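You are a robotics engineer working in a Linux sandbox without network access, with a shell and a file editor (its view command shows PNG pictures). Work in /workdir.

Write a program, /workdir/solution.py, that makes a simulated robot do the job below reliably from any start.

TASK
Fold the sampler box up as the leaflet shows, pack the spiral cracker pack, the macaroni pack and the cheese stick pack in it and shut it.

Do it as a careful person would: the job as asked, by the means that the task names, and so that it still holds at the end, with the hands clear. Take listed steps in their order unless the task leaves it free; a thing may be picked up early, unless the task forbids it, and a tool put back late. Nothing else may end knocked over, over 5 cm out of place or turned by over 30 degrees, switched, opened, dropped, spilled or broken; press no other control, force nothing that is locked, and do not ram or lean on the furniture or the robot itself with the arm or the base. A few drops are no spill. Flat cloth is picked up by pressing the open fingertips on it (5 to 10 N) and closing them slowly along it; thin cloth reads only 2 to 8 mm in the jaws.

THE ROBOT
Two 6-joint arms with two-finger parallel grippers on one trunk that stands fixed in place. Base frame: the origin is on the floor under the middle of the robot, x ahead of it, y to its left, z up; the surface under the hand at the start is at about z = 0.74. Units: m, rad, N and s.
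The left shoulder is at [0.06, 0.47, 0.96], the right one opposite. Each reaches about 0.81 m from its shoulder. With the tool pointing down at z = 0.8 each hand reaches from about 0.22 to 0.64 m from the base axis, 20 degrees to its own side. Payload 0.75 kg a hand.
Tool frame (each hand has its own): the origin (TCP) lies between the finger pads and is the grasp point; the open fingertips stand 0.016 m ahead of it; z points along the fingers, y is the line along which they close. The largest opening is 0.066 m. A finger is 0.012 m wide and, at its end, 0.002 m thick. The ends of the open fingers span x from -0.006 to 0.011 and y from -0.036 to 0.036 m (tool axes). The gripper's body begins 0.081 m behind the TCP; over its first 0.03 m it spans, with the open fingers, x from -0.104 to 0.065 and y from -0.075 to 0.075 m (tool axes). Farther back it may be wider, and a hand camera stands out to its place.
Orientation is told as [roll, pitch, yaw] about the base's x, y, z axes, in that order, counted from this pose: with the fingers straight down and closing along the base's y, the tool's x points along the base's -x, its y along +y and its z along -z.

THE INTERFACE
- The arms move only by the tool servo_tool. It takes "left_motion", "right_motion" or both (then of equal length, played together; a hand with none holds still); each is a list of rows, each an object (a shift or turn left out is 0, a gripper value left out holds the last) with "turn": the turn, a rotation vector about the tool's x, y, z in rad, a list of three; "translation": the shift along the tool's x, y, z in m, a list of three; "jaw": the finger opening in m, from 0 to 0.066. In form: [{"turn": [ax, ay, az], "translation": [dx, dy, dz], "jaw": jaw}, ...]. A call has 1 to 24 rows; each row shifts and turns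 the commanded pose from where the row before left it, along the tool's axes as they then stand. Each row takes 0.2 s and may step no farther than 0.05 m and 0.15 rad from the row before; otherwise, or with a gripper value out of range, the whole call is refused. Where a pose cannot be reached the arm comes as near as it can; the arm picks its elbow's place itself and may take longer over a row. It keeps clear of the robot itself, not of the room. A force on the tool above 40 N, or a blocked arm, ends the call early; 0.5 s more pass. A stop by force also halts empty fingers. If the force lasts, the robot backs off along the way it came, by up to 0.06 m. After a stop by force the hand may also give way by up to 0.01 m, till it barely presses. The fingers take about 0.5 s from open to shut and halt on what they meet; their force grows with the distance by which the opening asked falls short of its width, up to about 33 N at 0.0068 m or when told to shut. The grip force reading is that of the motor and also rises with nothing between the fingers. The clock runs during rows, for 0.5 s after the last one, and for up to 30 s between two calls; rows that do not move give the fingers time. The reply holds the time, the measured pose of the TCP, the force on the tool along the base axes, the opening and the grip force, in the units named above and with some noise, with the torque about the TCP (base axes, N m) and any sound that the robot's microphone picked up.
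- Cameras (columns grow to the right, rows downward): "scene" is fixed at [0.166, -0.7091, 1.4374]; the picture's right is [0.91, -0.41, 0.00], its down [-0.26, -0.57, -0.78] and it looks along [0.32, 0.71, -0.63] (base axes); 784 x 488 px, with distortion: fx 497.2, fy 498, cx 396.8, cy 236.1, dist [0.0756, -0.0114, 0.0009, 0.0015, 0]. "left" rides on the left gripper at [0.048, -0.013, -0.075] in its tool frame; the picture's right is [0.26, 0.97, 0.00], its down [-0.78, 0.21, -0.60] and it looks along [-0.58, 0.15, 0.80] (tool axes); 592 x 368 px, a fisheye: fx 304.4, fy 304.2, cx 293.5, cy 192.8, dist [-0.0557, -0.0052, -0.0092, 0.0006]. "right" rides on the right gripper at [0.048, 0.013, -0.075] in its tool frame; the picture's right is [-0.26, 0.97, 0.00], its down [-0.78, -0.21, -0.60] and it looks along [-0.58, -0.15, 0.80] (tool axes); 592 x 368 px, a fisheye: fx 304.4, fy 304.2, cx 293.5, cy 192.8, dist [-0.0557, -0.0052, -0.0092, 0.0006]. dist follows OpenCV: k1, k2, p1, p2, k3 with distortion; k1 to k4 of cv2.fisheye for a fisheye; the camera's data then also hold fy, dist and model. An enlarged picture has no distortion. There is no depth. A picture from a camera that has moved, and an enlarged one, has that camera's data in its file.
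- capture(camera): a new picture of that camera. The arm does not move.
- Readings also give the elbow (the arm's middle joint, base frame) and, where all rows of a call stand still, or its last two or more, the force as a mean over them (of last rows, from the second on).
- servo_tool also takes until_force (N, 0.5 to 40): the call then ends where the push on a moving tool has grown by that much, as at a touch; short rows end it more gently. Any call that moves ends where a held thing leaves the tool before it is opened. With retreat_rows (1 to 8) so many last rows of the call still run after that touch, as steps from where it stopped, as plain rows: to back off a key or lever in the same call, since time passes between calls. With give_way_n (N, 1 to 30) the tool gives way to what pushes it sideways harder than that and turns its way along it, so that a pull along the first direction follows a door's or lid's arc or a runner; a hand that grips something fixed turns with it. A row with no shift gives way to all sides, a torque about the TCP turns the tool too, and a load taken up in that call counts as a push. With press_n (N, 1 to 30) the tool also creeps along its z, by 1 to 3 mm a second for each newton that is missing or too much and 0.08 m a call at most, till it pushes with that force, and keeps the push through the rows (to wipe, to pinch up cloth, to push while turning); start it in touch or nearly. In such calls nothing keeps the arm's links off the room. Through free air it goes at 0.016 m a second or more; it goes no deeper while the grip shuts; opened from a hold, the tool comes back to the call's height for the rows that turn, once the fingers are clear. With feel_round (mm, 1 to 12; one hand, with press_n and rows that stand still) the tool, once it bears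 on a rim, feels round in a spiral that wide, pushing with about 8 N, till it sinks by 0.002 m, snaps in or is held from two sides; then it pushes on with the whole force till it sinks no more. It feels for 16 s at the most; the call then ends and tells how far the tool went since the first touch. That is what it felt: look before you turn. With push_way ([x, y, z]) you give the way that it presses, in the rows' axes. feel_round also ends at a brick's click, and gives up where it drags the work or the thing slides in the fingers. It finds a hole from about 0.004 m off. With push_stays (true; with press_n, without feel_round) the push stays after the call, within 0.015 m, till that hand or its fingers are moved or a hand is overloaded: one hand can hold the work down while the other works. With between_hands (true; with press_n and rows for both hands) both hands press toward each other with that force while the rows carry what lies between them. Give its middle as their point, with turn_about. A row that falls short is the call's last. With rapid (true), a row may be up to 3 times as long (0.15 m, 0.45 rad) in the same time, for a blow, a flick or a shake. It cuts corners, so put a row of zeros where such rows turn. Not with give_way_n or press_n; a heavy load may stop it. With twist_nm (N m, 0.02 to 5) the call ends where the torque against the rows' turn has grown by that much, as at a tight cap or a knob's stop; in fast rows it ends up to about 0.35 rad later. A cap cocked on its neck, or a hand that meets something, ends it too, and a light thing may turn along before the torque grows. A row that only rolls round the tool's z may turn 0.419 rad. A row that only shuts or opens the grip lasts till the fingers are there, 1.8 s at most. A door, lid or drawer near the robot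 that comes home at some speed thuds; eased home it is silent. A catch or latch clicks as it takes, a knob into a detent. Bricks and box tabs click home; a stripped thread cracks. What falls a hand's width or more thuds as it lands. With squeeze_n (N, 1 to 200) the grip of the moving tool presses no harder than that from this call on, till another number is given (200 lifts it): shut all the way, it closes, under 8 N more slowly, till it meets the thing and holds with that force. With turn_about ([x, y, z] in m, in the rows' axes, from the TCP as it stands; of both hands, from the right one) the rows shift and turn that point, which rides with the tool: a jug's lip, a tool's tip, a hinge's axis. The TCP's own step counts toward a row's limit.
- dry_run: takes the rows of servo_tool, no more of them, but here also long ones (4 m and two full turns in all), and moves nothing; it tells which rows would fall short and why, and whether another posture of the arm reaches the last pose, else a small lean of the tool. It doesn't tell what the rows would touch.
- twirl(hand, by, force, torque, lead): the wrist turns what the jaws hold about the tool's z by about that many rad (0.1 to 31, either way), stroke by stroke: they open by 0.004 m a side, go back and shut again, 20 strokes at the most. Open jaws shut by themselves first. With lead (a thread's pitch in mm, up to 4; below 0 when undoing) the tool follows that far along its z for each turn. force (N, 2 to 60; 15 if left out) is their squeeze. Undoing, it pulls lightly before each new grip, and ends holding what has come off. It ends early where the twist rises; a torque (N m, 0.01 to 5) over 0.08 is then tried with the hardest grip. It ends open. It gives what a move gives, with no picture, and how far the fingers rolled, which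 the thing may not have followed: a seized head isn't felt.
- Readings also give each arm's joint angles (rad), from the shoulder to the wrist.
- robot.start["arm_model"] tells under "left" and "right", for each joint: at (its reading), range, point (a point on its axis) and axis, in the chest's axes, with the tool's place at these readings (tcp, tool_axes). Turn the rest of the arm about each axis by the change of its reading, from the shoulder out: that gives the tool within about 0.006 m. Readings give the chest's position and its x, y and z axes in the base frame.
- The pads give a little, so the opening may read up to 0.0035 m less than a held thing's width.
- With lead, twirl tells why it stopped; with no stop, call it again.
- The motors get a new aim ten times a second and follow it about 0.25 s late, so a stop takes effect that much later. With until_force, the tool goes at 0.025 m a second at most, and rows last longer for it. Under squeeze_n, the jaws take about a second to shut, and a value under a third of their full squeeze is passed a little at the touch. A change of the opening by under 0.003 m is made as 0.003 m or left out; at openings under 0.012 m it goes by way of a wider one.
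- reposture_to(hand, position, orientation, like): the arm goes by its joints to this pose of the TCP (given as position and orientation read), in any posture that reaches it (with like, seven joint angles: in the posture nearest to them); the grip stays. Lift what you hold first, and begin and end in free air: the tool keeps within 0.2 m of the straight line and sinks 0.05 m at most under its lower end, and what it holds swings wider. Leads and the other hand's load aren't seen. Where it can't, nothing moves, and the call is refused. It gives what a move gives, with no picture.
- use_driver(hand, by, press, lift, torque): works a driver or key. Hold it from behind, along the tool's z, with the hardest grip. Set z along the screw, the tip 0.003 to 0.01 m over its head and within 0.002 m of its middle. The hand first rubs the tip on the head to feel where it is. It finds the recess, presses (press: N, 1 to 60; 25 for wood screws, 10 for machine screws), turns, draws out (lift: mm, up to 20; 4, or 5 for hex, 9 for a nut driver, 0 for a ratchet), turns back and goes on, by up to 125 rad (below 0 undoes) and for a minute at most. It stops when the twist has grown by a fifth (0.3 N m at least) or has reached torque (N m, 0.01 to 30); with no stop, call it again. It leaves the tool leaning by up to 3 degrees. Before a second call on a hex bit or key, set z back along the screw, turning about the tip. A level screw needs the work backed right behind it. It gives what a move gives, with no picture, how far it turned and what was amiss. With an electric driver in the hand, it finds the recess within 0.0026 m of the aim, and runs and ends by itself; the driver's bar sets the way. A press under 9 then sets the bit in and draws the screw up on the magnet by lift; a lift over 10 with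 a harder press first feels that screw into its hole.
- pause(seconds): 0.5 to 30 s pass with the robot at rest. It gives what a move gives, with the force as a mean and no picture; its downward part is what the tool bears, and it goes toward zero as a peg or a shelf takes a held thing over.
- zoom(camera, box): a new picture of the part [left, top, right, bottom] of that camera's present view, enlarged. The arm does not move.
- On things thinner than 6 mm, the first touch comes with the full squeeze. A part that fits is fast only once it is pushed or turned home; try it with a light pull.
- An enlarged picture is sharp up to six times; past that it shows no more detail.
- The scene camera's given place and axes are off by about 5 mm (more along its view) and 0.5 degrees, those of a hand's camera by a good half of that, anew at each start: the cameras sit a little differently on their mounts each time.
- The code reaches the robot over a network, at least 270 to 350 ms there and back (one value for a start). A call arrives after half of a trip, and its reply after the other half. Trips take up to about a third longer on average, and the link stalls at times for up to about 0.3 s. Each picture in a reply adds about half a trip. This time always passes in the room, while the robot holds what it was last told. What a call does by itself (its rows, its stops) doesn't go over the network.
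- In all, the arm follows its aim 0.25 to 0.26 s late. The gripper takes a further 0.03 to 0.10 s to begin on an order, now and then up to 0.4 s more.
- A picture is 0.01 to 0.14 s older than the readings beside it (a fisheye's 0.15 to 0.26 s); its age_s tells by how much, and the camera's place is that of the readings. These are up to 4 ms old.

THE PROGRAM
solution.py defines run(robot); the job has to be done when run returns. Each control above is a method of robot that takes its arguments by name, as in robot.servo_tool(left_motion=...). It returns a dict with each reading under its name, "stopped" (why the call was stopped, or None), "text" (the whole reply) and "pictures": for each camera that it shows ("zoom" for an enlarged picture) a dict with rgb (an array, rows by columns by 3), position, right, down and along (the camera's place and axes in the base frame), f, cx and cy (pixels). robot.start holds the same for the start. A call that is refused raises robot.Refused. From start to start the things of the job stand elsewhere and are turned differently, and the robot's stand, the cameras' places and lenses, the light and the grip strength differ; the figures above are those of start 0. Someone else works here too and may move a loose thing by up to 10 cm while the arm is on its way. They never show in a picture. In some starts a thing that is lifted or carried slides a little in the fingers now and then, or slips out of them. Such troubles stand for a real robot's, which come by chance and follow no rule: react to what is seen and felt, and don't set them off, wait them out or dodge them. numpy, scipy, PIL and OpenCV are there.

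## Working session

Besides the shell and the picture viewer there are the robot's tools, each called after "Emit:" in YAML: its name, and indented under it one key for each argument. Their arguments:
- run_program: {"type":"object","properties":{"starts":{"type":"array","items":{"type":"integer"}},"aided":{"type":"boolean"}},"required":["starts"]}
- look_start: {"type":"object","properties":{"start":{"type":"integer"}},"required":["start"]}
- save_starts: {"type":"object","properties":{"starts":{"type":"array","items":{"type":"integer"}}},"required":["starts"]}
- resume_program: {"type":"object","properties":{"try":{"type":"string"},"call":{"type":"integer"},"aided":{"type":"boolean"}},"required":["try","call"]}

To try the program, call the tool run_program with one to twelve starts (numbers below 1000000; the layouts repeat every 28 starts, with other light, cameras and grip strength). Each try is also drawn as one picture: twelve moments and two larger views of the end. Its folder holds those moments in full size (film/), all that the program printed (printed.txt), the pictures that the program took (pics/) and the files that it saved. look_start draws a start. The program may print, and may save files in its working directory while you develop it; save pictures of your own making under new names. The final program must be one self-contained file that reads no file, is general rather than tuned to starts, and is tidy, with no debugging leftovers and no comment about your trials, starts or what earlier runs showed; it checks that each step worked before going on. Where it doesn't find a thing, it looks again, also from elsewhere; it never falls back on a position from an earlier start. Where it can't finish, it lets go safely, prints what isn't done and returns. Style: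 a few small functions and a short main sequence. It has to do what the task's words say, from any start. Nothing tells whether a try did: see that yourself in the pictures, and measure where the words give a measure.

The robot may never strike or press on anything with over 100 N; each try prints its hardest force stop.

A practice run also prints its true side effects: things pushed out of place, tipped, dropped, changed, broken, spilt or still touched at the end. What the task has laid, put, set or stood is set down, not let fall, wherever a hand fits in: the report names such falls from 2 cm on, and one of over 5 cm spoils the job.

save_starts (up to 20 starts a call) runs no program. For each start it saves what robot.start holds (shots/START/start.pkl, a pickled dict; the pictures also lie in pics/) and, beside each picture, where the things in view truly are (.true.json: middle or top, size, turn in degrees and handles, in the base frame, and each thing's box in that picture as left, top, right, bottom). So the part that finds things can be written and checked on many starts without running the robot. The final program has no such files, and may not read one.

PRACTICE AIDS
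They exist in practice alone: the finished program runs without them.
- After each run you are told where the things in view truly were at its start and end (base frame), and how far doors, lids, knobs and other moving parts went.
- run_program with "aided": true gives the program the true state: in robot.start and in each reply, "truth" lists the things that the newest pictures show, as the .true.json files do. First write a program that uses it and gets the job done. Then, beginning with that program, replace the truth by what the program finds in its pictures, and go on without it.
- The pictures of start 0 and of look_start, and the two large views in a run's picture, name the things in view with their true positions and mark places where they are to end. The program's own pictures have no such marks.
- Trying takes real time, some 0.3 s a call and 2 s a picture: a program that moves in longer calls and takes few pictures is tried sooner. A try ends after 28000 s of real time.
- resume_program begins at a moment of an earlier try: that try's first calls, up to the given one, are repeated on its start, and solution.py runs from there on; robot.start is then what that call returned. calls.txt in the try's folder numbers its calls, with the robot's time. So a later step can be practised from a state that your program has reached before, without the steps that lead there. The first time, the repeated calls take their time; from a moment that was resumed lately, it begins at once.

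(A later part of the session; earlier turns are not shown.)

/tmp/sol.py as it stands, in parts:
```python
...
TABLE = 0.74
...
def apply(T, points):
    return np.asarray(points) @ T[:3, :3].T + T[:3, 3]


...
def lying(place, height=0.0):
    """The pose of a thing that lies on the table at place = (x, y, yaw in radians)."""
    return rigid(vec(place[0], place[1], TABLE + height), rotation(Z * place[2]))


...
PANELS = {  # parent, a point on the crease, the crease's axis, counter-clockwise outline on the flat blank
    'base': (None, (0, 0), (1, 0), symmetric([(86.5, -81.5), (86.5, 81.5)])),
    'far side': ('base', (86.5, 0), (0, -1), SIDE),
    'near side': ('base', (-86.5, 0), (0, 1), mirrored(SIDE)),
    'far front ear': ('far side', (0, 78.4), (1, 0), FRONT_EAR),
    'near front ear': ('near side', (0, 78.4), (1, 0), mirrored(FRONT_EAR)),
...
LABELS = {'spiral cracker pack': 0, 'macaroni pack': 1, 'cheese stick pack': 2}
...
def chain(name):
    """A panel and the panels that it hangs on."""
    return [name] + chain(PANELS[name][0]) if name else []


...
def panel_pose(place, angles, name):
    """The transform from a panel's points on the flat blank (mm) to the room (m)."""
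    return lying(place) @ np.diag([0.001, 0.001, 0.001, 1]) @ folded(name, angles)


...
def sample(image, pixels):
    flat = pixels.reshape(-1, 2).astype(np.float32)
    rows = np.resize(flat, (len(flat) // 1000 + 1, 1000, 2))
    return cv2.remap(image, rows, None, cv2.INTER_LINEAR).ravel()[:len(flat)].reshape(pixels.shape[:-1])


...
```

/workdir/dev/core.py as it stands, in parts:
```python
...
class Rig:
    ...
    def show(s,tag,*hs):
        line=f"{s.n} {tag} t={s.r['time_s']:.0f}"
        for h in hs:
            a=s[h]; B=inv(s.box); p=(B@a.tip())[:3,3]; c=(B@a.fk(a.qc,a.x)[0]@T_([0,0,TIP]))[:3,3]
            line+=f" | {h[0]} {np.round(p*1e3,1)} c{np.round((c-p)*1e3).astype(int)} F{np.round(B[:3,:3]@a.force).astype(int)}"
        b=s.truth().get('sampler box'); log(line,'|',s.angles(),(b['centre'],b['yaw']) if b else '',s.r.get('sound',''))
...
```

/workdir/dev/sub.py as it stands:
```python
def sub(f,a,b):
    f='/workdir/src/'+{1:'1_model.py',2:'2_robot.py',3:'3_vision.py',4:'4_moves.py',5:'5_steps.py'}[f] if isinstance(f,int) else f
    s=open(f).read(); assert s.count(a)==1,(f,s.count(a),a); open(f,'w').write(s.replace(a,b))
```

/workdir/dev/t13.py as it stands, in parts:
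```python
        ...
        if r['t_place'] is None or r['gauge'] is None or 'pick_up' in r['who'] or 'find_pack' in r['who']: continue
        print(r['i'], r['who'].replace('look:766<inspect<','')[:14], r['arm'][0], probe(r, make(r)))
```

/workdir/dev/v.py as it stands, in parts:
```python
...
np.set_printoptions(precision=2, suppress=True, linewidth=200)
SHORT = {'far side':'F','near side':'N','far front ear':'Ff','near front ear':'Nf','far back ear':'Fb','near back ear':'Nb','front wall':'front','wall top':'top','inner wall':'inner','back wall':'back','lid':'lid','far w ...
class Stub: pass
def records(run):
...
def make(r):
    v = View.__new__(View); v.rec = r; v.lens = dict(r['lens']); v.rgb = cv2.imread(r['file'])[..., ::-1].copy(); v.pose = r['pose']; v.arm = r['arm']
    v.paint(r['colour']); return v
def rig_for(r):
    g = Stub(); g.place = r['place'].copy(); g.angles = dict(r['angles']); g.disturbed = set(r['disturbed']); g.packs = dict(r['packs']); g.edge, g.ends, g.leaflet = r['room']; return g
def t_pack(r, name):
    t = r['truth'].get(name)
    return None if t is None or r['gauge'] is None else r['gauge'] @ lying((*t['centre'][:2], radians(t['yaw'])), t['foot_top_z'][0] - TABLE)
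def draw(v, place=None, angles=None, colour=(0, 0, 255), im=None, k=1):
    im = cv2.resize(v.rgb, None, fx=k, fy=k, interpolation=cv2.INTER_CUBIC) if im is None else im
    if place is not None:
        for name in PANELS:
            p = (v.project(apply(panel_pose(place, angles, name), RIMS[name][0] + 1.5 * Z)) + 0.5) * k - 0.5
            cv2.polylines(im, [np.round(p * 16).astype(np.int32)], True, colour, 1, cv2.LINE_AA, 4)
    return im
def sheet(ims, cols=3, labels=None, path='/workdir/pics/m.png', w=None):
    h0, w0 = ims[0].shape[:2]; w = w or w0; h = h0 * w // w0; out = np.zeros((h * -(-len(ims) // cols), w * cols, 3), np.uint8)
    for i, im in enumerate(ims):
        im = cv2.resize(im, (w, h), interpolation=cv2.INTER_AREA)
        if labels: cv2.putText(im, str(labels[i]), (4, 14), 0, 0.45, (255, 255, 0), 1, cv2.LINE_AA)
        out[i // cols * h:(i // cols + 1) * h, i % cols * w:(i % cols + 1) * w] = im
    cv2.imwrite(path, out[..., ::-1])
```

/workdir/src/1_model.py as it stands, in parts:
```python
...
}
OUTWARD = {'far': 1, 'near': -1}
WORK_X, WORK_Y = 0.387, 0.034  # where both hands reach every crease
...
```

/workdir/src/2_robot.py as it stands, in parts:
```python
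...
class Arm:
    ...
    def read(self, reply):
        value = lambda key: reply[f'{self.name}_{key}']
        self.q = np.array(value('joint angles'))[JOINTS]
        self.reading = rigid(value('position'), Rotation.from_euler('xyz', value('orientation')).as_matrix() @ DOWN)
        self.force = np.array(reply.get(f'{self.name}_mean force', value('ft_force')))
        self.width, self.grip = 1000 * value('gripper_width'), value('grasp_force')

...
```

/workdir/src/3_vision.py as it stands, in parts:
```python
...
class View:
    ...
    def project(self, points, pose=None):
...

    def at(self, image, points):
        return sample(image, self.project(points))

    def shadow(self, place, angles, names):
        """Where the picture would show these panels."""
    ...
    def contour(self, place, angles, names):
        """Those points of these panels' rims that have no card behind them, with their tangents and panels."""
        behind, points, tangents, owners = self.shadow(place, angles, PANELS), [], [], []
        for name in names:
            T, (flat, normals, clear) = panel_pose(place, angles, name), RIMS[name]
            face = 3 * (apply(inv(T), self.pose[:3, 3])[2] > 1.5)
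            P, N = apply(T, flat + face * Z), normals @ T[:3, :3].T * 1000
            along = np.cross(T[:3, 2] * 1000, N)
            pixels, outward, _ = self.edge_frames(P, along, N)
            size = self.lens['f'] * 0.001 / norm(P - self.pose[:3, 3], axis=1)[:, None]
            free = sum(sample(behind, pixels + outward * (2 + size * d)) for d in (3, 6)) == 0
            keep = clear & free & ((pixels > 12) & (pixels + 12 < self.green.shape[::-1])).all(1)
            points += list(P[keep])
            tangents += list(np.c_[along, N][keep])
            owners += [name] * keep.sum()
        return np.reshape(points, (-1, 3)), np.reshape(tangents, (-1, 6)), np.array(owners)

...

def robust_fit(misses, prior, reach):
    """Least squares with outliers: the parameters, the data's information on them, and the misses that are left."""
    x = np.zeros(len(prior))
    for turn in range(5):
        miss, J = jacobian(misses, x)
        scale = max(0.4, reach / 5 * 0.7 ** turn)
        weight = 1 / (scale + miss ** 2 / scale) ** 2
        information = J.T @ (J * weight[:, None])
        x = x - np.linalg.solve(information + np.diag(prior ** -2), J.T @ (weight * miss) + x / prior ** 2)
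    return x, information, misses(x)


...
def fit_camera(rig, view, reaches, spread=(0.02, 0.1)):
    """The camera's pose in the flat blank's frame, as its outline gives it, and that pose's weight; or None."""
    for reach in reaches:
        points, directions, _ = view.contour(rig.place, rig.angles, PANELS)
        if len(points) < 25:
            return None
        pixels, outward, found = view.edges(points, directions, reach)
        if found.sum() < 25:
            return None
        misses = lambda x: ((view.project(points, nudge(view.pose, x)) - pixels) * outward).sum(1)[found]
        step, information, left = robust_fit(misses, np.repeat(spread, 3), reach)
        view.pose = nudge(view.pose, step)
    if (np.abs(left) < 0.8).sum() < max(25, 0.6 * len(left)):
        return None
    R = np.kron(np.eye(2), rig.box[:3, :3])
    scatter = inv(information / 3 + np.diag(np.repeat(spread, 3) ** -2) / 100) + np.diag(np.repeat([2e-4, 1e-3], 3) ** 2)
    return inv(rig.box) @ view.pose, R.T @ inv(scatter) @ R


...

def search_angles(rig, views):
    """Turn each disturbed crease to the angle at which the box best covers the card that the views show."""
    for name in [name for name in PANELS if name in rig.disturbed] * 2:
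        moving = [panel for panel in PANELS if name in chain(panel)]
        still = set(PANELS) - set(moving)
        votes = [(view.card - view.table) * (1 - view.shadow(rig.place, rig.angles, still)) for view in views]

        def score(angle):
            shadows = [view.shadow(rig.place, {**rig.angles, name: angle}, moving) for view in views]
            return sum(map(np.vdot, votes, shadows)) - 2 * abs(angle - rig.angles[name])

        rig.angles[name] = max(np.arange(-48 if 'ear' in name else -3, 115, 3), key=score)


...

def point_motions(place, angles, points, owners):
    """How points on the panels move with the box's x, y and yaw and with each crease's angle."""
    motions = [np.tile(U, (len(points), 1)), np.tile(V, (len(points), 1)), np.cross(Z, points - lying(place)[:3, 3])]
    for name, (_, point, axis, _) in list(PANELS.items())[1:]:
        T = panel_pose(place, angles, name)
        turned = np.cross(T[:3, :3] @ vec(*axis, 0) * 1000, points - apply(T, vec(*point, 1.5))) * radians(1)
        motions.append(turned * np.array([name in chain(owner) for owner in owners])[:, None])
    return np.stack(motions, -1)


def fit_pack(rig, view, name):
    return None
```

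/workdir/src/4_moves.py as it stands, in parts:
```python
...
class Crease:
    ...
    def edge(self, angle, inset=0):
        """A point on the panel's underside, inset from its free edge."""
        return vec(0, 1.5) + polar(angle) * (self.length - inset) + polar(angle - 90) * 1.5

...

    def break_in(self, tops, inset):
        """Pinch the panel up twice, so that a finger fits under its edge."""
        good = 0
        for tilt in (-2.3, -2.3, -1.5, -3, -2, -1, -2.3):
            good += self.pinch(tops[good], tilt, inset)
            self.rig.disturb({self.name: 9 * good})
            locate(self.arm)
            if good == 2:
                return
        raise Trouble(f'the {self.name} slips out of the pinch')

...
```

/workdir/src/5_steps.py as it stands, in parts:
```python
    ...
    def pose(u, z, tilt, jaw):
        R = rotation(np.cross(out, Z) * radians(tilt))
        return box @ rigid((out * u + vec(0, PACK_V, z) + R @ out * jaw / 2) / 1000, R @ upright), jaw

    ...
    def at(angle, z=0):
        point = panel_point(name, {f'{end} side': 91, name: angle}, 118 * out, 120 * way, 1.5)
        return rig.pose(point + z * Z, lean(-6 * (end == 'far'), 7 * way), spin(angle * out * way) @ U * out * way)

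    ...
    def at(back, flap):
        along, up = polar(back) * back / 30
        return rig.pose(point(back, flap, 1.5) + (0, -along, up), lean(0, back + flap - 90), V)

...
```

View /workdir/pics/m.png

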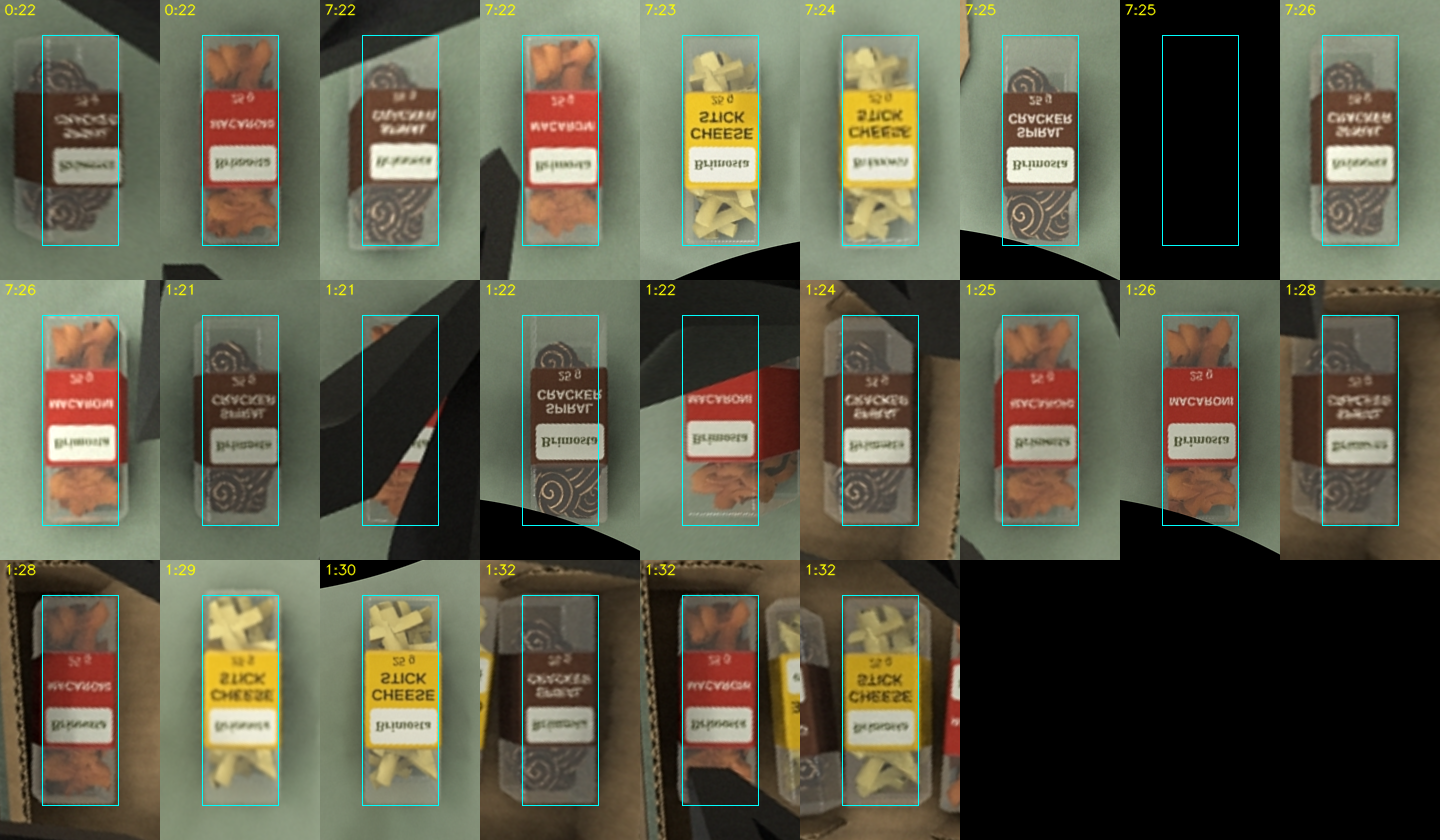

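```bash
cd /workdir && ls shots/3 shots/3/pics && cat > dev/t16.py <<'E'
import sys; sys.path.insert(0,'/workdir/dev')
from v import *
S={}
spots={'band':[(u,v,28) for u in(-17,17) for v in np.arange(-22,0,2)]+[(u,1.5,28) for u in np.arange(-15,15,2)],'white':[(u,v,28) for u in np.arange(-14,14,2) for v in(6.5,18.5)],
 'end':[(u,v*s,28) for u in np.arange(-15,15,2) for v in np.arange(27,45,2) for s in(1,-1)]}
for run in ('056_start0','056_start7','061'):
    for r in records(run):
        if not('pick_up' in r['who'] or 'find_pack' in r['who']): continue
        v=make(r)
        for name in LABELS:
            T=t_pack(r,name)
            if T is None or norm(T[:3,3]-v.pose[:3,3])>0.33: continue
            o=[]
            for k,P in spots.items():
                P=apply(T,np.array(P)/1000); X=np.c_[v.at(v.tint[...,0],P),v.at(v.tint[...,1],P),v.at(v.bright.astype(np.float32),P)]
                o.append(np.median(X,0))
            S.setdefault(name,[]).append(f"{run[-1]}:{r['i']} "+' '.join(map(str,o)))
for k in S: print(k); print('\n'.join(S[k]))
E
python3 dev/t16.py
```

```text
shots/3:
pics
start.pkl

shots/3/pics:
000_left.json
000_left.png
000_left.true.json
000_right.json
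000_right.png
000_right.true.json
000_scene.json
000_scene.png
000_scene.true.json
spiral cracker pack
0:22 [ 0.5  -0.16  0.34] [0.1  0.08 1.28] [0.17 0.05 0.62]
7:22 [ 0.4  -0.09  0.55] [0.13 0.08 1.37] [0.17 0.05 0.7 ]
7:25 [ 0.5  -0.14  0.43] [0.1  0.09 1.56] [0.15 0.04 0.74]
7:26 [ 0.38 -0.1   0.48] [0.1  0.08 1.53] [0.16 0.05 0.71]
1:21 [ 0.51 -0.17  0.3 ] [0.1  0.07 1.17] [0.17 0.05 0.58]
1:22 [0.22 0.   0.7 ] [0.1  0.08 1.34] [0.16 0.04 0.68]
1:24 [ 0.49 -0.15  0.42] [0.1  0.09 1.56] [0.17 0.06 0.65]
1:28 [ 0.5  -0.13  0.4 ] [0.11 0.09 1.49] [0.17 0.06 0.62]
1:32 [ 0.47 -0.14  0.38] [0.1  0.09 1.35] [0.17 0.06 0.58]
macaroni pack
0:22 [ 1.14 -0.03  0.42] [0.13 0.09 1.49] [ 0.5  -0.15  0.67]
7:22 [ 1.16 -0.06  0.44] [0.1  0.08 1.53] [ 0.46 -0.12  0.79]
7:25 [0. 0. 0.] [0. 0. 0.] [0. 0. 0.]
7:26 [ 0.85 -0.02  0.57] [0.11 0.08 1.62] [ 0.46 -0.13  0.79]
1:21 [0.1  0.04 0.21] [0.1  0.06 0.2 ] [0.12 0.04 0.29]
1:22 [0.26 0.02 0.63] [0.32 0.04 1.09] [0.07 0.01 0.48]
1:25 [ 1.12 -0.03  0.41] [0.15 0.07 1.33] [ 0.47 -0.12  0.7 ]
1:26 [ 1.22 -0.05  0.37] [0.13 0.08 1.35] [ 0.49 -0.14  0.64]
1:28 [ 1.19 -0.07  0.36] [0.1  0.09 1.4 ] [ 0.42 -0.06  0.63]
1:32 [ 1.16 -0.06  0.32] [0.1  0.09 1.45] [ 0.41 -0.07  0.55]
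cheese stick pack
7:23 [ 0.27 -1.27  1.17] [0.1  0.1  1.48] [ 0.16 -0.23  1.05]
7:24 [ 0.26 -1.01  1.21] [0.11 0.07 1.45] [ 0.16 -0.24  1.07]
1:29 [ 0.28 -1.1   1.4 ] [0.1  0.08 1.76] [ 0.16 -0.22  1.17]
1:30 [ 0.29 -1.32  1.32] [0.09 0.1  1.63] [ 0.17 -0.23  1.06]
1:32 [ 0.31 -1.22  1.06] [0.11 0.06 1.46] [ 0.18 -0.21  0.96]
```

```bash
cd /workdir && for r in 056_start0 056_start7 061_start0; do echo == $r; grep -E "^[0-9]+ drag:" runs/$r/moves.txt | sed -E 's/ (F|N|Ff|Nf|Fb|Nb|front|top|inner|back|lid|flap|Fw|Nw)=-?[0-9]+//g; s/ w[0-9.]+ g[0-9]+//g; s/<bring_box//' | awk 'NR%3!=0' | cut -c1-170; done
```

```text
== 056_start0
56 drag:938 l[-1 162 5] e[-0 1 1] F[-3 2 19] r[-3 -197 4] e[-3 2 0] F[-3 -2 20] |  (508,12,-1.7) 
57 drag:939 l[-117 184 5] e[10 5 2] F[7 -0 7] r[-108 -185 4] e[8 -4 1] F[6 1 6] |  (416,32,0.3) 
59 drag:942 l[-120 184 4] e[7 5 1] F[12 11 25] r[-111 -184 4] e[5 -3 1] F[9 -7 20] |  (414,32,0.4) 
60 drag:943 l[-119 184 92] e[1 0 -2] F[-1 1 -3] r[-112 -183 93] e[-1 1 -1] F[-1 -1 -3] |  (412,33,0.5) 
69 drag:939 l[-16 166 5] e[9 4 1] F[7 -2 7] r[-22 -199 4] e[5 -1 1] F[6 1 5] |  (400,34,0.2) 
70 drag:942 l[-17 166 5] e[8 4 1] F[9 4 18] r[-23 -199 3] e[4 -1 -0] F[6 -2 12] |  (399,34,0.1) 
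72 drag:943 l[-18 168 92] e[0 1 -2] F[-1 -0 -3] r[-25 -199 92] e[-1 -0 -2] F[0 1 -4] |  (398,33,0.2) 
80 drag:938 l[0 163 4] e[0 3 0] F[-1 4 20] r[-2 -199 4] e[-1 1 0] F[-1 -1 16] |  (398,33,0.1) 
82 drag:942 l[-5 164 4] e[5 2 1] F[5 1 14] r[-8 -199 4] e[2 -0 1] F[7 1 12] |  (392,34,0.2) 
83 drag:942 l[-7 164 4] e[3 3 0] F[9 6 20] r[-8 -199 4] e[2 -0 1] F[7 -1 14] |  (392,34,0.2) 
133 drag:938 l[-1 162 4] e[-2 2 1] F[-0 -1 14] r[0 -198 4] e[-0 2 1] F[3 1 12] | (391,34,0.4) 
134 drag:939 l[9 160 4] e[-7 -0 1] F[-12 6 23] r[9 -198 4] e[-5 2 1] F[-9 -6 15] | (401,34,0.2) 
136 drag:942 l[20 162 5] e[3 2 1] F[4 2 6] r[20 -202 5] e[5 -3 1] F[4 -3 7] | (405,35,-0.2) 
137 drag:943 l[18 163 95] e[-2 1 -0] F[-1 -1 -3] r[20 -201 95] e[0 2 1] F[-0 -0 -4] | (405,35,-0.2) 
185 drag:939 l[-15 157 5] e[5 -1 1] F[6 -2 2] r[-13 -202 5] e[3 -0 1] F[7 1 3] | (394,36,0.1) 
186 drag:942 l[-16 158 5] e[4 -0 1] F[5 0 12] r[-15 -202 4] e[1 -0 1] F[5 0 8] | (393,36,0.1) 
188 drag:943 l[-16 156 98] e[1 -3 3] F[0 1 -3] r[-15 -202 94] e[0 0 0] F[-1 -1 -4] | (392,36,0.2) 
== 056_start7
90 drag:938 l[0 162 5] e[1 2 1] F[1 1 17] r[-1 -200 3] e[-1 -0 -1] F[2 0 15] |  (346,78,12.4) 
91 drag:939 l[41 113 5] e[-5 4 1] F[-9 14 24] r[-32 -247 3] e[-1 -3 -1] F[2 -0 4] |  (368,37,3.1) 
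93 drag:942 l[49 108 5] e[3 -1 1] F[5 -3 10] r[-27 -248 4] e[3 -4 1] F[-4 -2 0] |  (370,37,2.8) 
94 drag:943 l[49 108 96] e[0 0 1] F[-1 -0 -3] r[-29 -248 94] e[-1 0 0] F[-1 -1 -3] |  (370,37,2.8) 
132 drag:939 l[2 159 5] e[-5 4 1] F[-8 5 16] r[-9 -204 3] e[3 -1 -0] F[7 3 2] |  (370,34,1.4) 
133 drag:942 l[10 156 7] e[4 1 4] F[-2 1 0] r[-10 -204 3] e[2 -1 -0] F[7 1 8] |  (370,34,1.0) 
135 drag:943 l[6 159 95] e[-1 2 0] F[-1 0 -4] r[-12 -205 94] e[0 -1 1] F[-0 -1 -3] |  (368,34,1.0) 
182 drag:938 l[-1 160 5] e[-1 1 1] F[-1 3 16] r[-0 -202 2] e[-0 -0 -1] F[0 -2 15] | (368,34,1.1) 
184 drag:942 l[32 163 7] e[11 5 3] F[-4 2 1] r[16 -204 3] e[3 -2 -0] F[-4 -2 4] | (386,34,0.4) 
185 drag:942 l[28 161 5] e[6 3 2] F[7 2 13] r[18 -203 4] e[4 -1 0] F[2 -2 4] | (385,33,0.5) 
== 061_start0
348 drag:947 l[-2 -9 4] e[-2 2 0] F[-5 8 19] r[-1 -201 4] e[-1 -1 0] F[2 -1 17] | (395,36,1.0) 
349 drag:948 l[-3 -9 3] e[4 3 -0] F[4 3 22] r[-10 -205 4] e[2 -3 1] F[10 3 9] | (394,35,0.4) 
358 drag:947 l[-0 -8 4] e[-0 2 0] F[1 2 18] r[-1 -203 4] e[-1 -3 0] F[-1 -1 17] | (394,35,0.3) 
359 drag:948 l[-3 -9 3] e[4 2 -0] F[7 -1 15] r[-7 -204 4] e[1 -3 1] F[9 3 9] | (392,34,-0.3) 
408 drag:947 l[1 -11 4] e[-2 -1 0] F[0 -0 11] r[0 -201 3] e[-1 -1 -0] F[-1 -0 13] | (393,33,-0.8) 
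409 drag:948 l[17 -9 4] e[1 0 0] F[-7 4 11] r[17 -198 4] e[-0 1 0] F[-10 -4 16] | (408,36,-0.5) 
```

```bash
cd /workdir && python3 - <<'E'
import sys,re; sys.path.insert(0,'dev')
from sub import sub
sub(3,'''            face = 3 * (apply(inv(T), self.pose[:3, 3])[2] > 1.5)
            P, N = apply(T, flat + face * Z), normals @ T[:3, :3].T * 1000
''','''            eye = apply(inv(T), self.pose[:3, 3])
            cut_shows = ((eye - flat) * normals).sum(1, keepdims=True) > 0
            P = apply(T, flat + Z * (1.5 + np.sign(eye[2] - 1.5) * (1.5 - 2 * cut_shows)))
            N = normals @ T[:3, :3].T * 1000
''')
sub(3,'''def robust_fit(misses, prior, reach):
    """Least squares with outliers: the parameters, the data's information on them, and the misses that are left."""
    x = np.zeros(len(prior))
''','''def robust_fit(misses, x, prior, reach):
    """Least squares with outliers: the parameters, the data's information on them, and the misses that are left."""
''')
sub(3,"robust_fit(misses, np.repeat(spread, 3), reach)","robust_fit(misses, np.zeros(6), np.repeat(spread, 3), reach)")
s=open('src/3_vision.py').read()
a=s.index('def search_angles'); b=s.index('def point_motions'); c=s.index('def fit_pack')
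new='''def search_angles(views, place, angles, doubts):
    """The crease angles, within their doubts, at which the box best covers the card that the views show."""
    found = dict(angles)
    for name in [name for name in CREASES if doubts[name] > 5] * 2:
        moving = [panel for panel in PANELS if name in chain(panel)]
        still = set(PANELS).difference(moving)
        votes = [(view.card - view.table) * (1 - view.shadow(place, found, still)) for view in views]

        def score(angle):
            shadows = [view.shadow(place, {**found, name: angle}, moving) for view in views]
            return sum(map(np.vdot, votes, shadows)) - 3 * abs(angle - angles[name])

        tried = np.arange(-48 if 'ear' in name else 0, 115, 3)
        found[name] = max(tried[np.abs(tried - angles[name]) < 3 * doubts[name]], key=score)
    return found


def fit_outline(views, place, angles, names, prior):
    """Fit the place and the creases to the rims of these panels.

    Returns both, the doubts that remain on them, and the number of rim points that lie on edges.
    """
    x = np.zeros(len(prior))
    for reach in (16, 8, 4, 3):
        edges, start = [], x
        for view in views:
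            points, directions, owners = view.contour(place, angles, names)
            if len(points):
                pixels, outward, found = view.edges(points, directions, reach)
                motions = point_motions(place, angles, points[found], owners[found])
                edges.append((view, points[found], motions, pixels[found], outward[found]))
        if sum(len(edge[1]) for edge in edges) < 15:
            return place, angles, prior, 0

        def misses(x):
            return np.concatenate([((view.project(points + motions @ (x - start)) - pixels) * outward).sum(1)
                                   for view, points, motions, pixels, outward in edges])

        x, information, left = robust_fit(misses, start, prior / TRUST, reach)
        place = place + (x - start)[:3]
        angles = {name: angles[name] + turn for name, turn in zip(CREASES, (x - start)[3:])}
    doubts = np.sqrt(np.diag(inv(information / TRUST ** 2 + np.diag(prior ** -2))))
    return place, angles, doubts, (np.abs(left) < 1.2).sum()


TRUST = 4


def fit_box(rig, views, spread):
    """Update the box's place, known to about spread, and its creases.

    Returns the doubt that remains on the place, or None if the views do not show the box there.
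    """
    prior = np.r_[spread, spread, 6 * spread, np.clip([rig.doubts[name] for name in CREASES], 1, 6)]
    sure = [name for name in PANELS if all(rig.doubts.get(crease, 0) <= 5 for crease in chain(name))]
    place = fit_outline(views, rig.place, rig.angles, sure, prior)[0]
    angles = search_angles(views, place, rig.angles, rig.doubts)
    place, angles, doubts, matches = fit_outline(views, place, angles, PANELS, prior)
    inside = [cv2.erode(view.shadow(place, angles, PANELS), np.ones((9, 9))) for view in views]
    table, card = (sum(np.vdot(mask, getattr(view, kind)) for mask, view in zip(inside, views)) for kind in ('table', 'card'))
    DEBUG[:] = matches, table, card, doubts
    if matches < 20 or table > 0.02 * card:
        return None
    rig.place = place
    for name, doubt in zip(CREASES, doubts[3:]):
        if rig.doubts[name]:
            rig.angles[name], rig.doubts[name] = angles[name], max(doubt, 1.5)
    return max(doubts[:3] * (1, 1, 0.15))


DEBUG = []


'''
pm=s[b:c].replace("for name, (_, point, axis, _) in list(PANELS.items())[1:]:\n        T = panel_pose","for name in CREASES:\n        (_, point, axis, _), T = PANELS[name], panel_pose").replace("PANELS[name], panel_pose(place","PANELS[name], panel_pose(place")
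open('src/3_vision.py','w').write(s[:a]+new+pm+s[c:])
sub(1,"OUTWARD = {","CREASES = list(PANELS)[1:]\nOUTWARD = {")
E
sed -n '/^def point_motions/,/^def fit_pack/p' src/3_vision.py
cat > dev/t17.py <<'E'
import sys; sys.path.insert(0,'/workdir/dev')
import v; from v import *
v.TRUST=float(sys.argv[1]); rng=np.random.default_rng(0); E=[]
for run in sys.argv[2:]:
    for r in records(run):
        if r['t_place'] is None or r['gauge'] is None or not('locate' in r['who'] or 'inspect' in r['who']): continue
        g=rig_for(r); loc='locate' in r['who']; sp=0.003 if loc else 0.01
        g.angles={n:r['angles'][n] for n in CREASES}
        g.doubts={n:(8 if 'break_in' in r['who'] else 40) if n in r['disturbed'] and n!='wall top' else 1.5*(abs(r['angles'][n])>1) for n in CREASES}
        if 'back wall' in r['disturbed'] and 'lid' not in r['step']: g.doubts['back wall']=3
        g.place=r['t_place']+rng.normal(size=3)*(0.002,0.002,0.01)*(1 if loc else 2)
        view=make(r); d=fit_box(g,[view],sp); m,t,c,dd=v.DEBUG
        f=view.pose[:3,3]+view.pose[:3,2]*(view.pose[2,3]-TABLE)/-view.pose[2,2]
        e=(apply(lying(g.place)@inv(lying(r['t_place'])),f)-f)[:2]*1000
        ang=' '.join(f"{SHORT[n]}={g.angles[n]:.0f}~{g.doubts[n]:.0f}/{r['t_now'].get(n,np.nan):.0f}" for n in CREASES if n in r['disturbed'] or abs(g.angles[n]-r['t_now'].get(n,g.angles[n]))>4)
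        E.append((loc,norm(e),d is None))
        if d is None or norm(e)>2 or not loc and (ang or d>0.0012): print(run[-1],r['i'],r['who'].replace('look:766<inspect<','').replace('look:757<inspect<','')[:20],'FAIL' if d is None else f'{d*1000:.1f}',m,f'{t/max(c,1):.3f}',e,f'{np.degrees(g.place[2]-r["t_place"][2]):.1f}',ang)
E=np.array(E)
for k in(1,0): m=(E[:,0]==k)&(E[:,2]==0); print('locate' if k else 'inspect',m.sum(),'fail',E[E[:,0]==k,2].sum(),np.percentile(E[m,1],[50,90,100]))
E
python3 dev/t17.py 4 056_start0 056_start7 061
```

```text
def point_motions(place, angles, points, owners):
    """How points on the panels move with the box's x, y and yaw and with each crease's angle."""
    motions = [np.tile(U, (len(points), 1)), np.tile(V, (len(points), 1)), np.cross(Z, points - lying(place)[:3, 3])]
    for name in CREASES:
        (_, point, axis, _), T = PANELS[name], panel_pose(place, angles, name)
        turned = np.cross(T[:3, :3] @ vec(*axis, 0) * 1000, points - apply(T, vec(*point, 1.5))) * radians(1)
        motions.append(turned * np.array([name in chain(owner) for owner in owners])[:, None])
    return np.stack(motions, -1)


def fit_pack(rig, view, name):
0 27 locate:784<drag<brin FAIL 0 0.000 [-7.63 -0.24] -0.7 
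0 32 look:761<inspect<che 0.6 138 0.002 [1.48 0.12] 0.0 F=96~2/95 Ff=-44~2/-44 Fb=-44~2/-44
0 36 locate:784<break_in< FAIL 10 0.000 [ 1.76 -4.55] 0.9 N=9~8/10
0 37 locate:784<break_in< FAIL 12 0.000 [2.47 1.19] 0.2 N=18~8/20
0 38 look:761<inspect<che 0.7 115 0.002 [-0.24 -1.57] 0.1 N=93~2/95 Nf=-41~2/-43 Nb=-43~2/-43
0 42 look:761<inspect<che 0.6 102 0.002 [0.11 1.47] 0.1 Ff=95~2/93
0 44 look:761<inspect<che 1.5 58 0.000 [-0.61  1.3 ] 0.1 Nf=94~3/94
0 45 locate:784<fold_ear< 0.8 88 0.000 [2.19 1.69] -0.1 
0 46 look:761<inspect<che 0.7 99 0.000 [ 1.52 -0.47] -0.0 Fb=90~2/93
0 48 look:761<inspect<che 1.6 49 0.000 [-1.1  -1.97] 0.1 Nb=93~3/93
0 49 locate:784<stand_up< FAIL 10 0.007 [-0.22  4.12] 0.1 
0 51 locate:784<break_in< 3.0 23 0.000 [-3.49  1.42] 0.3 inner=16~4/17
0 52 look:761<inspect<che 2.8 44 0.002 [ 1.32 -3.67] 0.1 front=48~2/nan inner=34~2/31
0 53 locate:784<roll_fron 1.2 54 0.000 [0.86 2.36] -0.2 
0 54 look:761<inspect<<mo 1.2 87 0.000 [-3.11  2.89] 0.4 Nf=94~2/90 front=31~3/42 top=90~2/34 inner=27~6/75
0 55 locate:784<roll_fron 1.2 86 0.000 [ 3.63 -0.62] -0.7 
0 56 look:761<inspect<<mo 1.2 62 0.000 [-3.41 -2.33] 0.8 front=51~6/52 top=90~2/34 inner=90~6/75
0 58 look:761<inspect<che 1.0 57 0.000 [-4.95 -3.57] 1.3 F=95~2/86 N=95~2/86 Ff=93~2/88 Nf=94~2/88 front=51~5/52 top=90~2/40 inner=90~6/74
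0 59 look:761<inspect<<mo 1.4 50 0.005 [-7.81 -3.6 ] -0.4 F=95~2/86 N=95~2/86 Ff=93~2/88 Nf=94~2/88
7 30 locate:784<break_in< 2.1 31 0.001 [-1.9  -0.87] -0.1 F=14~4/10
7 31 look:761<inspect<<mo 0.8 118 0.001 [ 1.18 -0.67] 0.4 F=13~2/10
7 35 locate:784<break_in< FAIL 0 0.003 [-5.01  2.83] 0.2 F=9~8/15
7 37 look:761<inspect<che 0.8 131 0.002 [-0.14 -1.31] 0.2 F=95~2/95 Ff=-45~2/-44 Fb=-45~2/-44
7 42 locate:784<break_in< 2.3 33 0.002 [-4.37  0.72] -0.1 N=9~4/19
7 43 look:761<inspect<che 1.0 105 0.002 [ 0.2  -0.58] 0.3 N=95~2/95 Nf=-43~2/-43 Nb=-42~2/-43
7 45 look:761<inspect<che 0.6 92 0.007 [-1.78  2.07] -0.1 Ff=95~2/93
7 47 look:761<inspect<che 1.6 54 0.005 [-0.78  0.67] 0.4 Nf=96~6/92
7 49 look:761<inspect<che 0.7 133 0.000 [ 1.49 -0.02] -0.0 Fb=92~3/94
7 51 look:761<inspect<che 1.3 53 0.000 [-1.5   0.89] 0.9 Nb=90~2/93
7 52 locate:784<stand_up< FAIL 9 0.000 [ 1.41 -4.77] -0.7 
7 54 locate:784<break_in< 2.1 30 0.000 [ 1.87 -1.85] 0.1 inner=21~4/16
7 55 look:761<inspect<che FAIL 32 0.025 [-0.98  2.15] -0.8 F=95~2/90 front=50~40/nan inner=30~40/31
7 57 look:761<inspect<<mo FAIL 0 0.000 [ 1.83 -1.94] 0.2 F=95~2/91 front=90~40/50 top=90~2/34 inner=90~40/72
7 58 look:761<inspect<<mo FAIL 82 0.075 [-5.14 -1.58] 1.6 F=95~2/91
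7 59 look:761<inspect<<mo FAIL 34 0.588 [0.59 9.07] -0.9 F=95~2/91 back=0~0/10
1 1 check 1.8 105 0.000 [2.88 2.1 ] 0.1 Nf=94~2/90 front=91~2/90
1 2 locate:789<stand_up< 2.3 43 0.002 [ 2.53 -1.8 ] -0.3 Nf=94~2/90
1 3 locate:789<break_in< 2.5 26 0.001 [-2.34  0.86] -0.2 Nf=94~2/90 flap=21~6/11
1 5 check 0.8 107 0.000 [ 0.13 -1.92] 0.7 Nf=94~2/90 back=3~2/3 flap=60~2/58
1 7 drag FAIL 11 0.001 [-6.08 -4.52] -2.0 Nf=94~2/90
1 8 locate:789<drag<brin FAIL 13 0.005 [-4.71 -6.08] -0.7 Nf=94~2/90
1 9 drag 1.6 56 0.001 [2.65 2.47] -0.1 F=96~2/92 Nf=94~2/90
1 10 locate:789<stand_up< 1.8 24 0.001 [0.42 2.97] 0.0 
1 11 locate:789<break_in< FAIL 19 0.005 [-1.63  4.79] -0.2 Fw=0~8/3
1 12 locate:789<break_in< FAIL 19 0.006 [-2.55  0.36] -0.0 Fw=9~8/13
1 13 locate:789<break_in< FAIL 9 0.012 [ 4.31 -0.91] 0.5 Fw=18~8/20
1 14 check 1.0 105 0.000 [ 2.47 -1.52] -0.8 back=1~2/-0 Fw=94~2/93
1 15 locate:789<drag<brin 2.9 25 0.000 [-0.64  4.45] -0.1 Nf=94~2/90
1 16 drag 1.3 70 0.001 [ 1.11 -1.63] -0.7 Nf=94~2/90
1 18 locate:789<break_in< FAIL 13 0.000 [-2.63 -1.74] -0.5 Nw=9~8/11
1 19 locate:789<break_in< FAIL 15 0.000 [3.37 3.12] -0.4 Nw=18~8/19
1 20 check 1.1 111 0.004 [-0.27 -1.25] 0.6 back=1~2/-0 Nw=93~2/93
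1 23 put_in 1.0 103 0.010 [ 1.27 -0.54] -0.4 Nf=94~2/90
1 27 put_in 1.3 99 0.012 [ 1.67 -0.51] -0.6 Nf=94~2/90
1 31 put_in 1.3 82 0.007 [-0.35  1.22] 0.1 Nf=94~2/90
1 33 check 1.4 150 0.002 [0.61 3.68] -0.2 Nf=94~2/90 back=15~2/15 Nw=93~2/88
1 34 <module> 1.4 40 0.008 [-2.19  0.23] 0.4 Nf=94~2/90 Nw=93~2/88
1 35 check 1.3 191 0.002 [0.59 1.24] -0.0 Nf=94~2/90 back=17~2/17
1 36 check 0.8 155 0.019 [-6.51 -0.54] -0.3 Nf=94~2/90 back=82~2/nan lid=95~2/95 flap=87~6/85
locate 43 fail 12.0 [1.41 3.08 4.49]
inspect 39 fail 5.0 [1.58 4.15 8.6 ]
```

```bash
cd /workdir && python3 - <<'E'
import sys,re; sys.path.insert(0,'dev')
from sub import sub
sub(3,'''def robust_fit(misses, x, prior, reach):''','''def robust_fit(misses, x, prior, reach, noise):''')
sub(3,'''        scale = max(0.4, reach / 5 * 0.7 ** turn)
        weight = 1 / (scale + miss ** 2 / scale) ** 2
''','''        scale = max(0.4, reach * 0.7 ** turn)
        weight = 1 / (max(scale, noise) * (1 + (miss / scale) ** 2)) ** 2
''')
sub(3,"np.repeat(spread, 3), reach)","np.repeat(spread, 3), reach / 5, 0.4)")
sub(3,'''    for reach in (16, 8, 4, 3):
        edges, start = [], x''','''    for reach in (12, 6, 3, 3):
        edges, start = [], x''')
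sub(3,'''                pixels, outward, found = view.edges(points, directions, reach)
                motions = point_motions(place, angles, points[found], owners[found])
                edges.append((view, points[found], motions, pixels[found], outward[found]))
''','''                size = view.millimetre(points)
                pixels, outward, found = view.edges(points, directions, round(reach * np.median(size)) + 1)
                motions = point_motions(place, angles, points[found], owners[found])
                edges.append((view, points[found], motions, pixels[found], (outward / size)[found]))
''')
sub(3,"start, prior / TRUST, reach)","start, prior, reach * SCALE, TRUST)")
sub(3,"information / TRUST ** 2 + ","information + ")
sub(3,"(np.abs(left) < 1.2).sum()\n","(np.abs(left) < 1).sum()\n")
sub(3,"TRUST = 4","TRUST, SCALE = 1.5, 0.6")
sub(3,'''            size = self.lens['f'] * 0.001 / norm(P - self.pose[:3, 3], axis=1)[:, None]
            free = sum(sample(behind, pixels + outward * (2 + size * d)) for d in (3, 6)) == 0''','''            free = sum(sample(behind, pixels + outward * (2 + self.millimetre(P) * d)) for d in (3, 6)) == 0''')
sub(3,'''    def at(self, image, points):''','''    def millimetre(self, points):
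        """How many pixels a millimetre takes up at each of these points."""
        return self.lens['f'] * 0.001 / norm(points - self.pose[:3, 3], axis=1, keepdims=True)

    def at(self, image, points):''')
s=open('dev/t17.py').read()
s=s.replace("v.TRUST=float(sys.argv[1]);","v.TRUST,v.SCALE=map(float,sys.argv[1].split(','));").replace("        g=rig_for(r);","        if run[:3]=='056' and r['i']>(53 if run[-1]=='0' else 56): continue\n        g=rig_for(r);")
s=s.replace("g.angles={n:r['angles'][n] for n in CREASES}","g.angles={n:r['angles'][n] if n in r['disturbed'] else r['t_angles'][n] for n in CREASES}").replace("norm(e)>2 or not loc and (ang or d>0.0012)","norm(e)>2.5 or any(abs(g.angles[n]-a)>4 for n,a in r['t_now'].items())")
open('dev/t17.py','w').write(s)
E
for p in 0.7,0.6 1.5,0.4 3,0.6 1.5,1; do python3 dev/t17.py $p 056_start0 056_start7 061 | tail -2; done; python3 dev/t17.py 1.5,0.6 056_start0 056_start7 061
```

```text
locate 52 fail 0.0 [1.3  2.3  3.05]
inspect 36 fail 1.0 [1.08 1.76 3.18]
locate 50 fail 2.0 [1.41 2.75 4.62]
inspect 36 fail 1.0 [1.25 2.11 5.56]
locate 49 fail 3.0 [1.46 2.66 4.79]
inspect 36 fail 1.0 [1.21 2.48 5.11]
locate 52 fail 0.0 [1.36 2.56 3.26]
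inspect 36 fail 1.0 [1.1  1.78 3.32]
0 30 locate:784<break_in< 1.4 38 0.001 [0.86 1.81] 0.4 F=4~3/10
0 31 locate:784<break_in< 1.7 37 0.001 [0.12 2.34] 0.3 F=11~3/18
0 36 locate:784<break_in< 1.8 39 0.000 [ 1.96 -2.71] 1.2 N=16~3/10
0 37 locate:784<break_in< 1.9 40 0.000 [ 1.4  -1.85] 1.2 N=26~3/20
0 49 locate:784<stand_up< 1.1 46 0.000 [2.81 0.41] 0.1 
0 52 look:761<inspect<che 2.5 57 0.002 [ 2.08 -2.38] -0.4 front=48~2/nan inner=32~2/31
0 53 locate:784<roll_fron 1.0 106 0.000 [ 3.58 -1.76] -0.5 
7 35 locate:784<break_in< 1.5 46 0.001 [0.53 2.18] 0.1 F=10~3/15
7 36 locate:784<break_in< 1.6 43 0.001 [0.25 2.59] 0.0 F=18~3/24
7 52 locate:784<stand_up< 1.1 44 0.000 [2.73 0.02] 0.0 
7 55 look:761<inspect<che FAIL 51 0.027 [ 4.45 -7.81] -0.3 front=50~40/nan inner=30~40/31
1 12 locate:789<break_in< 1.9 44 0.000 [ 0.69 -2.64] -0.9 Fw=8~3/13
1 18 locate:789<break_in< 2.4 28 0.000 [-1.33 -3.77] -0.4 Nw=15~3/11
1 19 locate:789<break_in< 2.3 20 0.000 [ 2.86 -1.15] 0.2 Nw=39~6/19
1 36 check 1.4 115 0.019 [-3.31 -0.4 ] -0.3 back=86~2/nan lid=91~2/95 flap=87~6/85
locate 52 fail 0.0 [1.44 2.73 3.99]
inspect 36 fail 1.0 [1.19 2.01 3.34]
```

```bash
cd /workdir && cat > dev/t18.py <<'E'
import sys; sys.path.insert(0,'/workdir/dev')
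from v import *
ims=[];labels=[]
for a in sys.argv[2:]:
    run,i=a.split(':'); r=records(run)[int(i)]; v=make(r); ims.append(draw(v,r['t_place'] if r['t_place'] is not None else r['place'],r['t_angles'],(0,0,255))); labels.append(a)
sheet(ims,int(sys.argv[1]),labels)
E
python3 dev/t18.py 2 056_start7:55 056_start0:52 056_start0:49 056_start7:47
```

```text
(no output)
```

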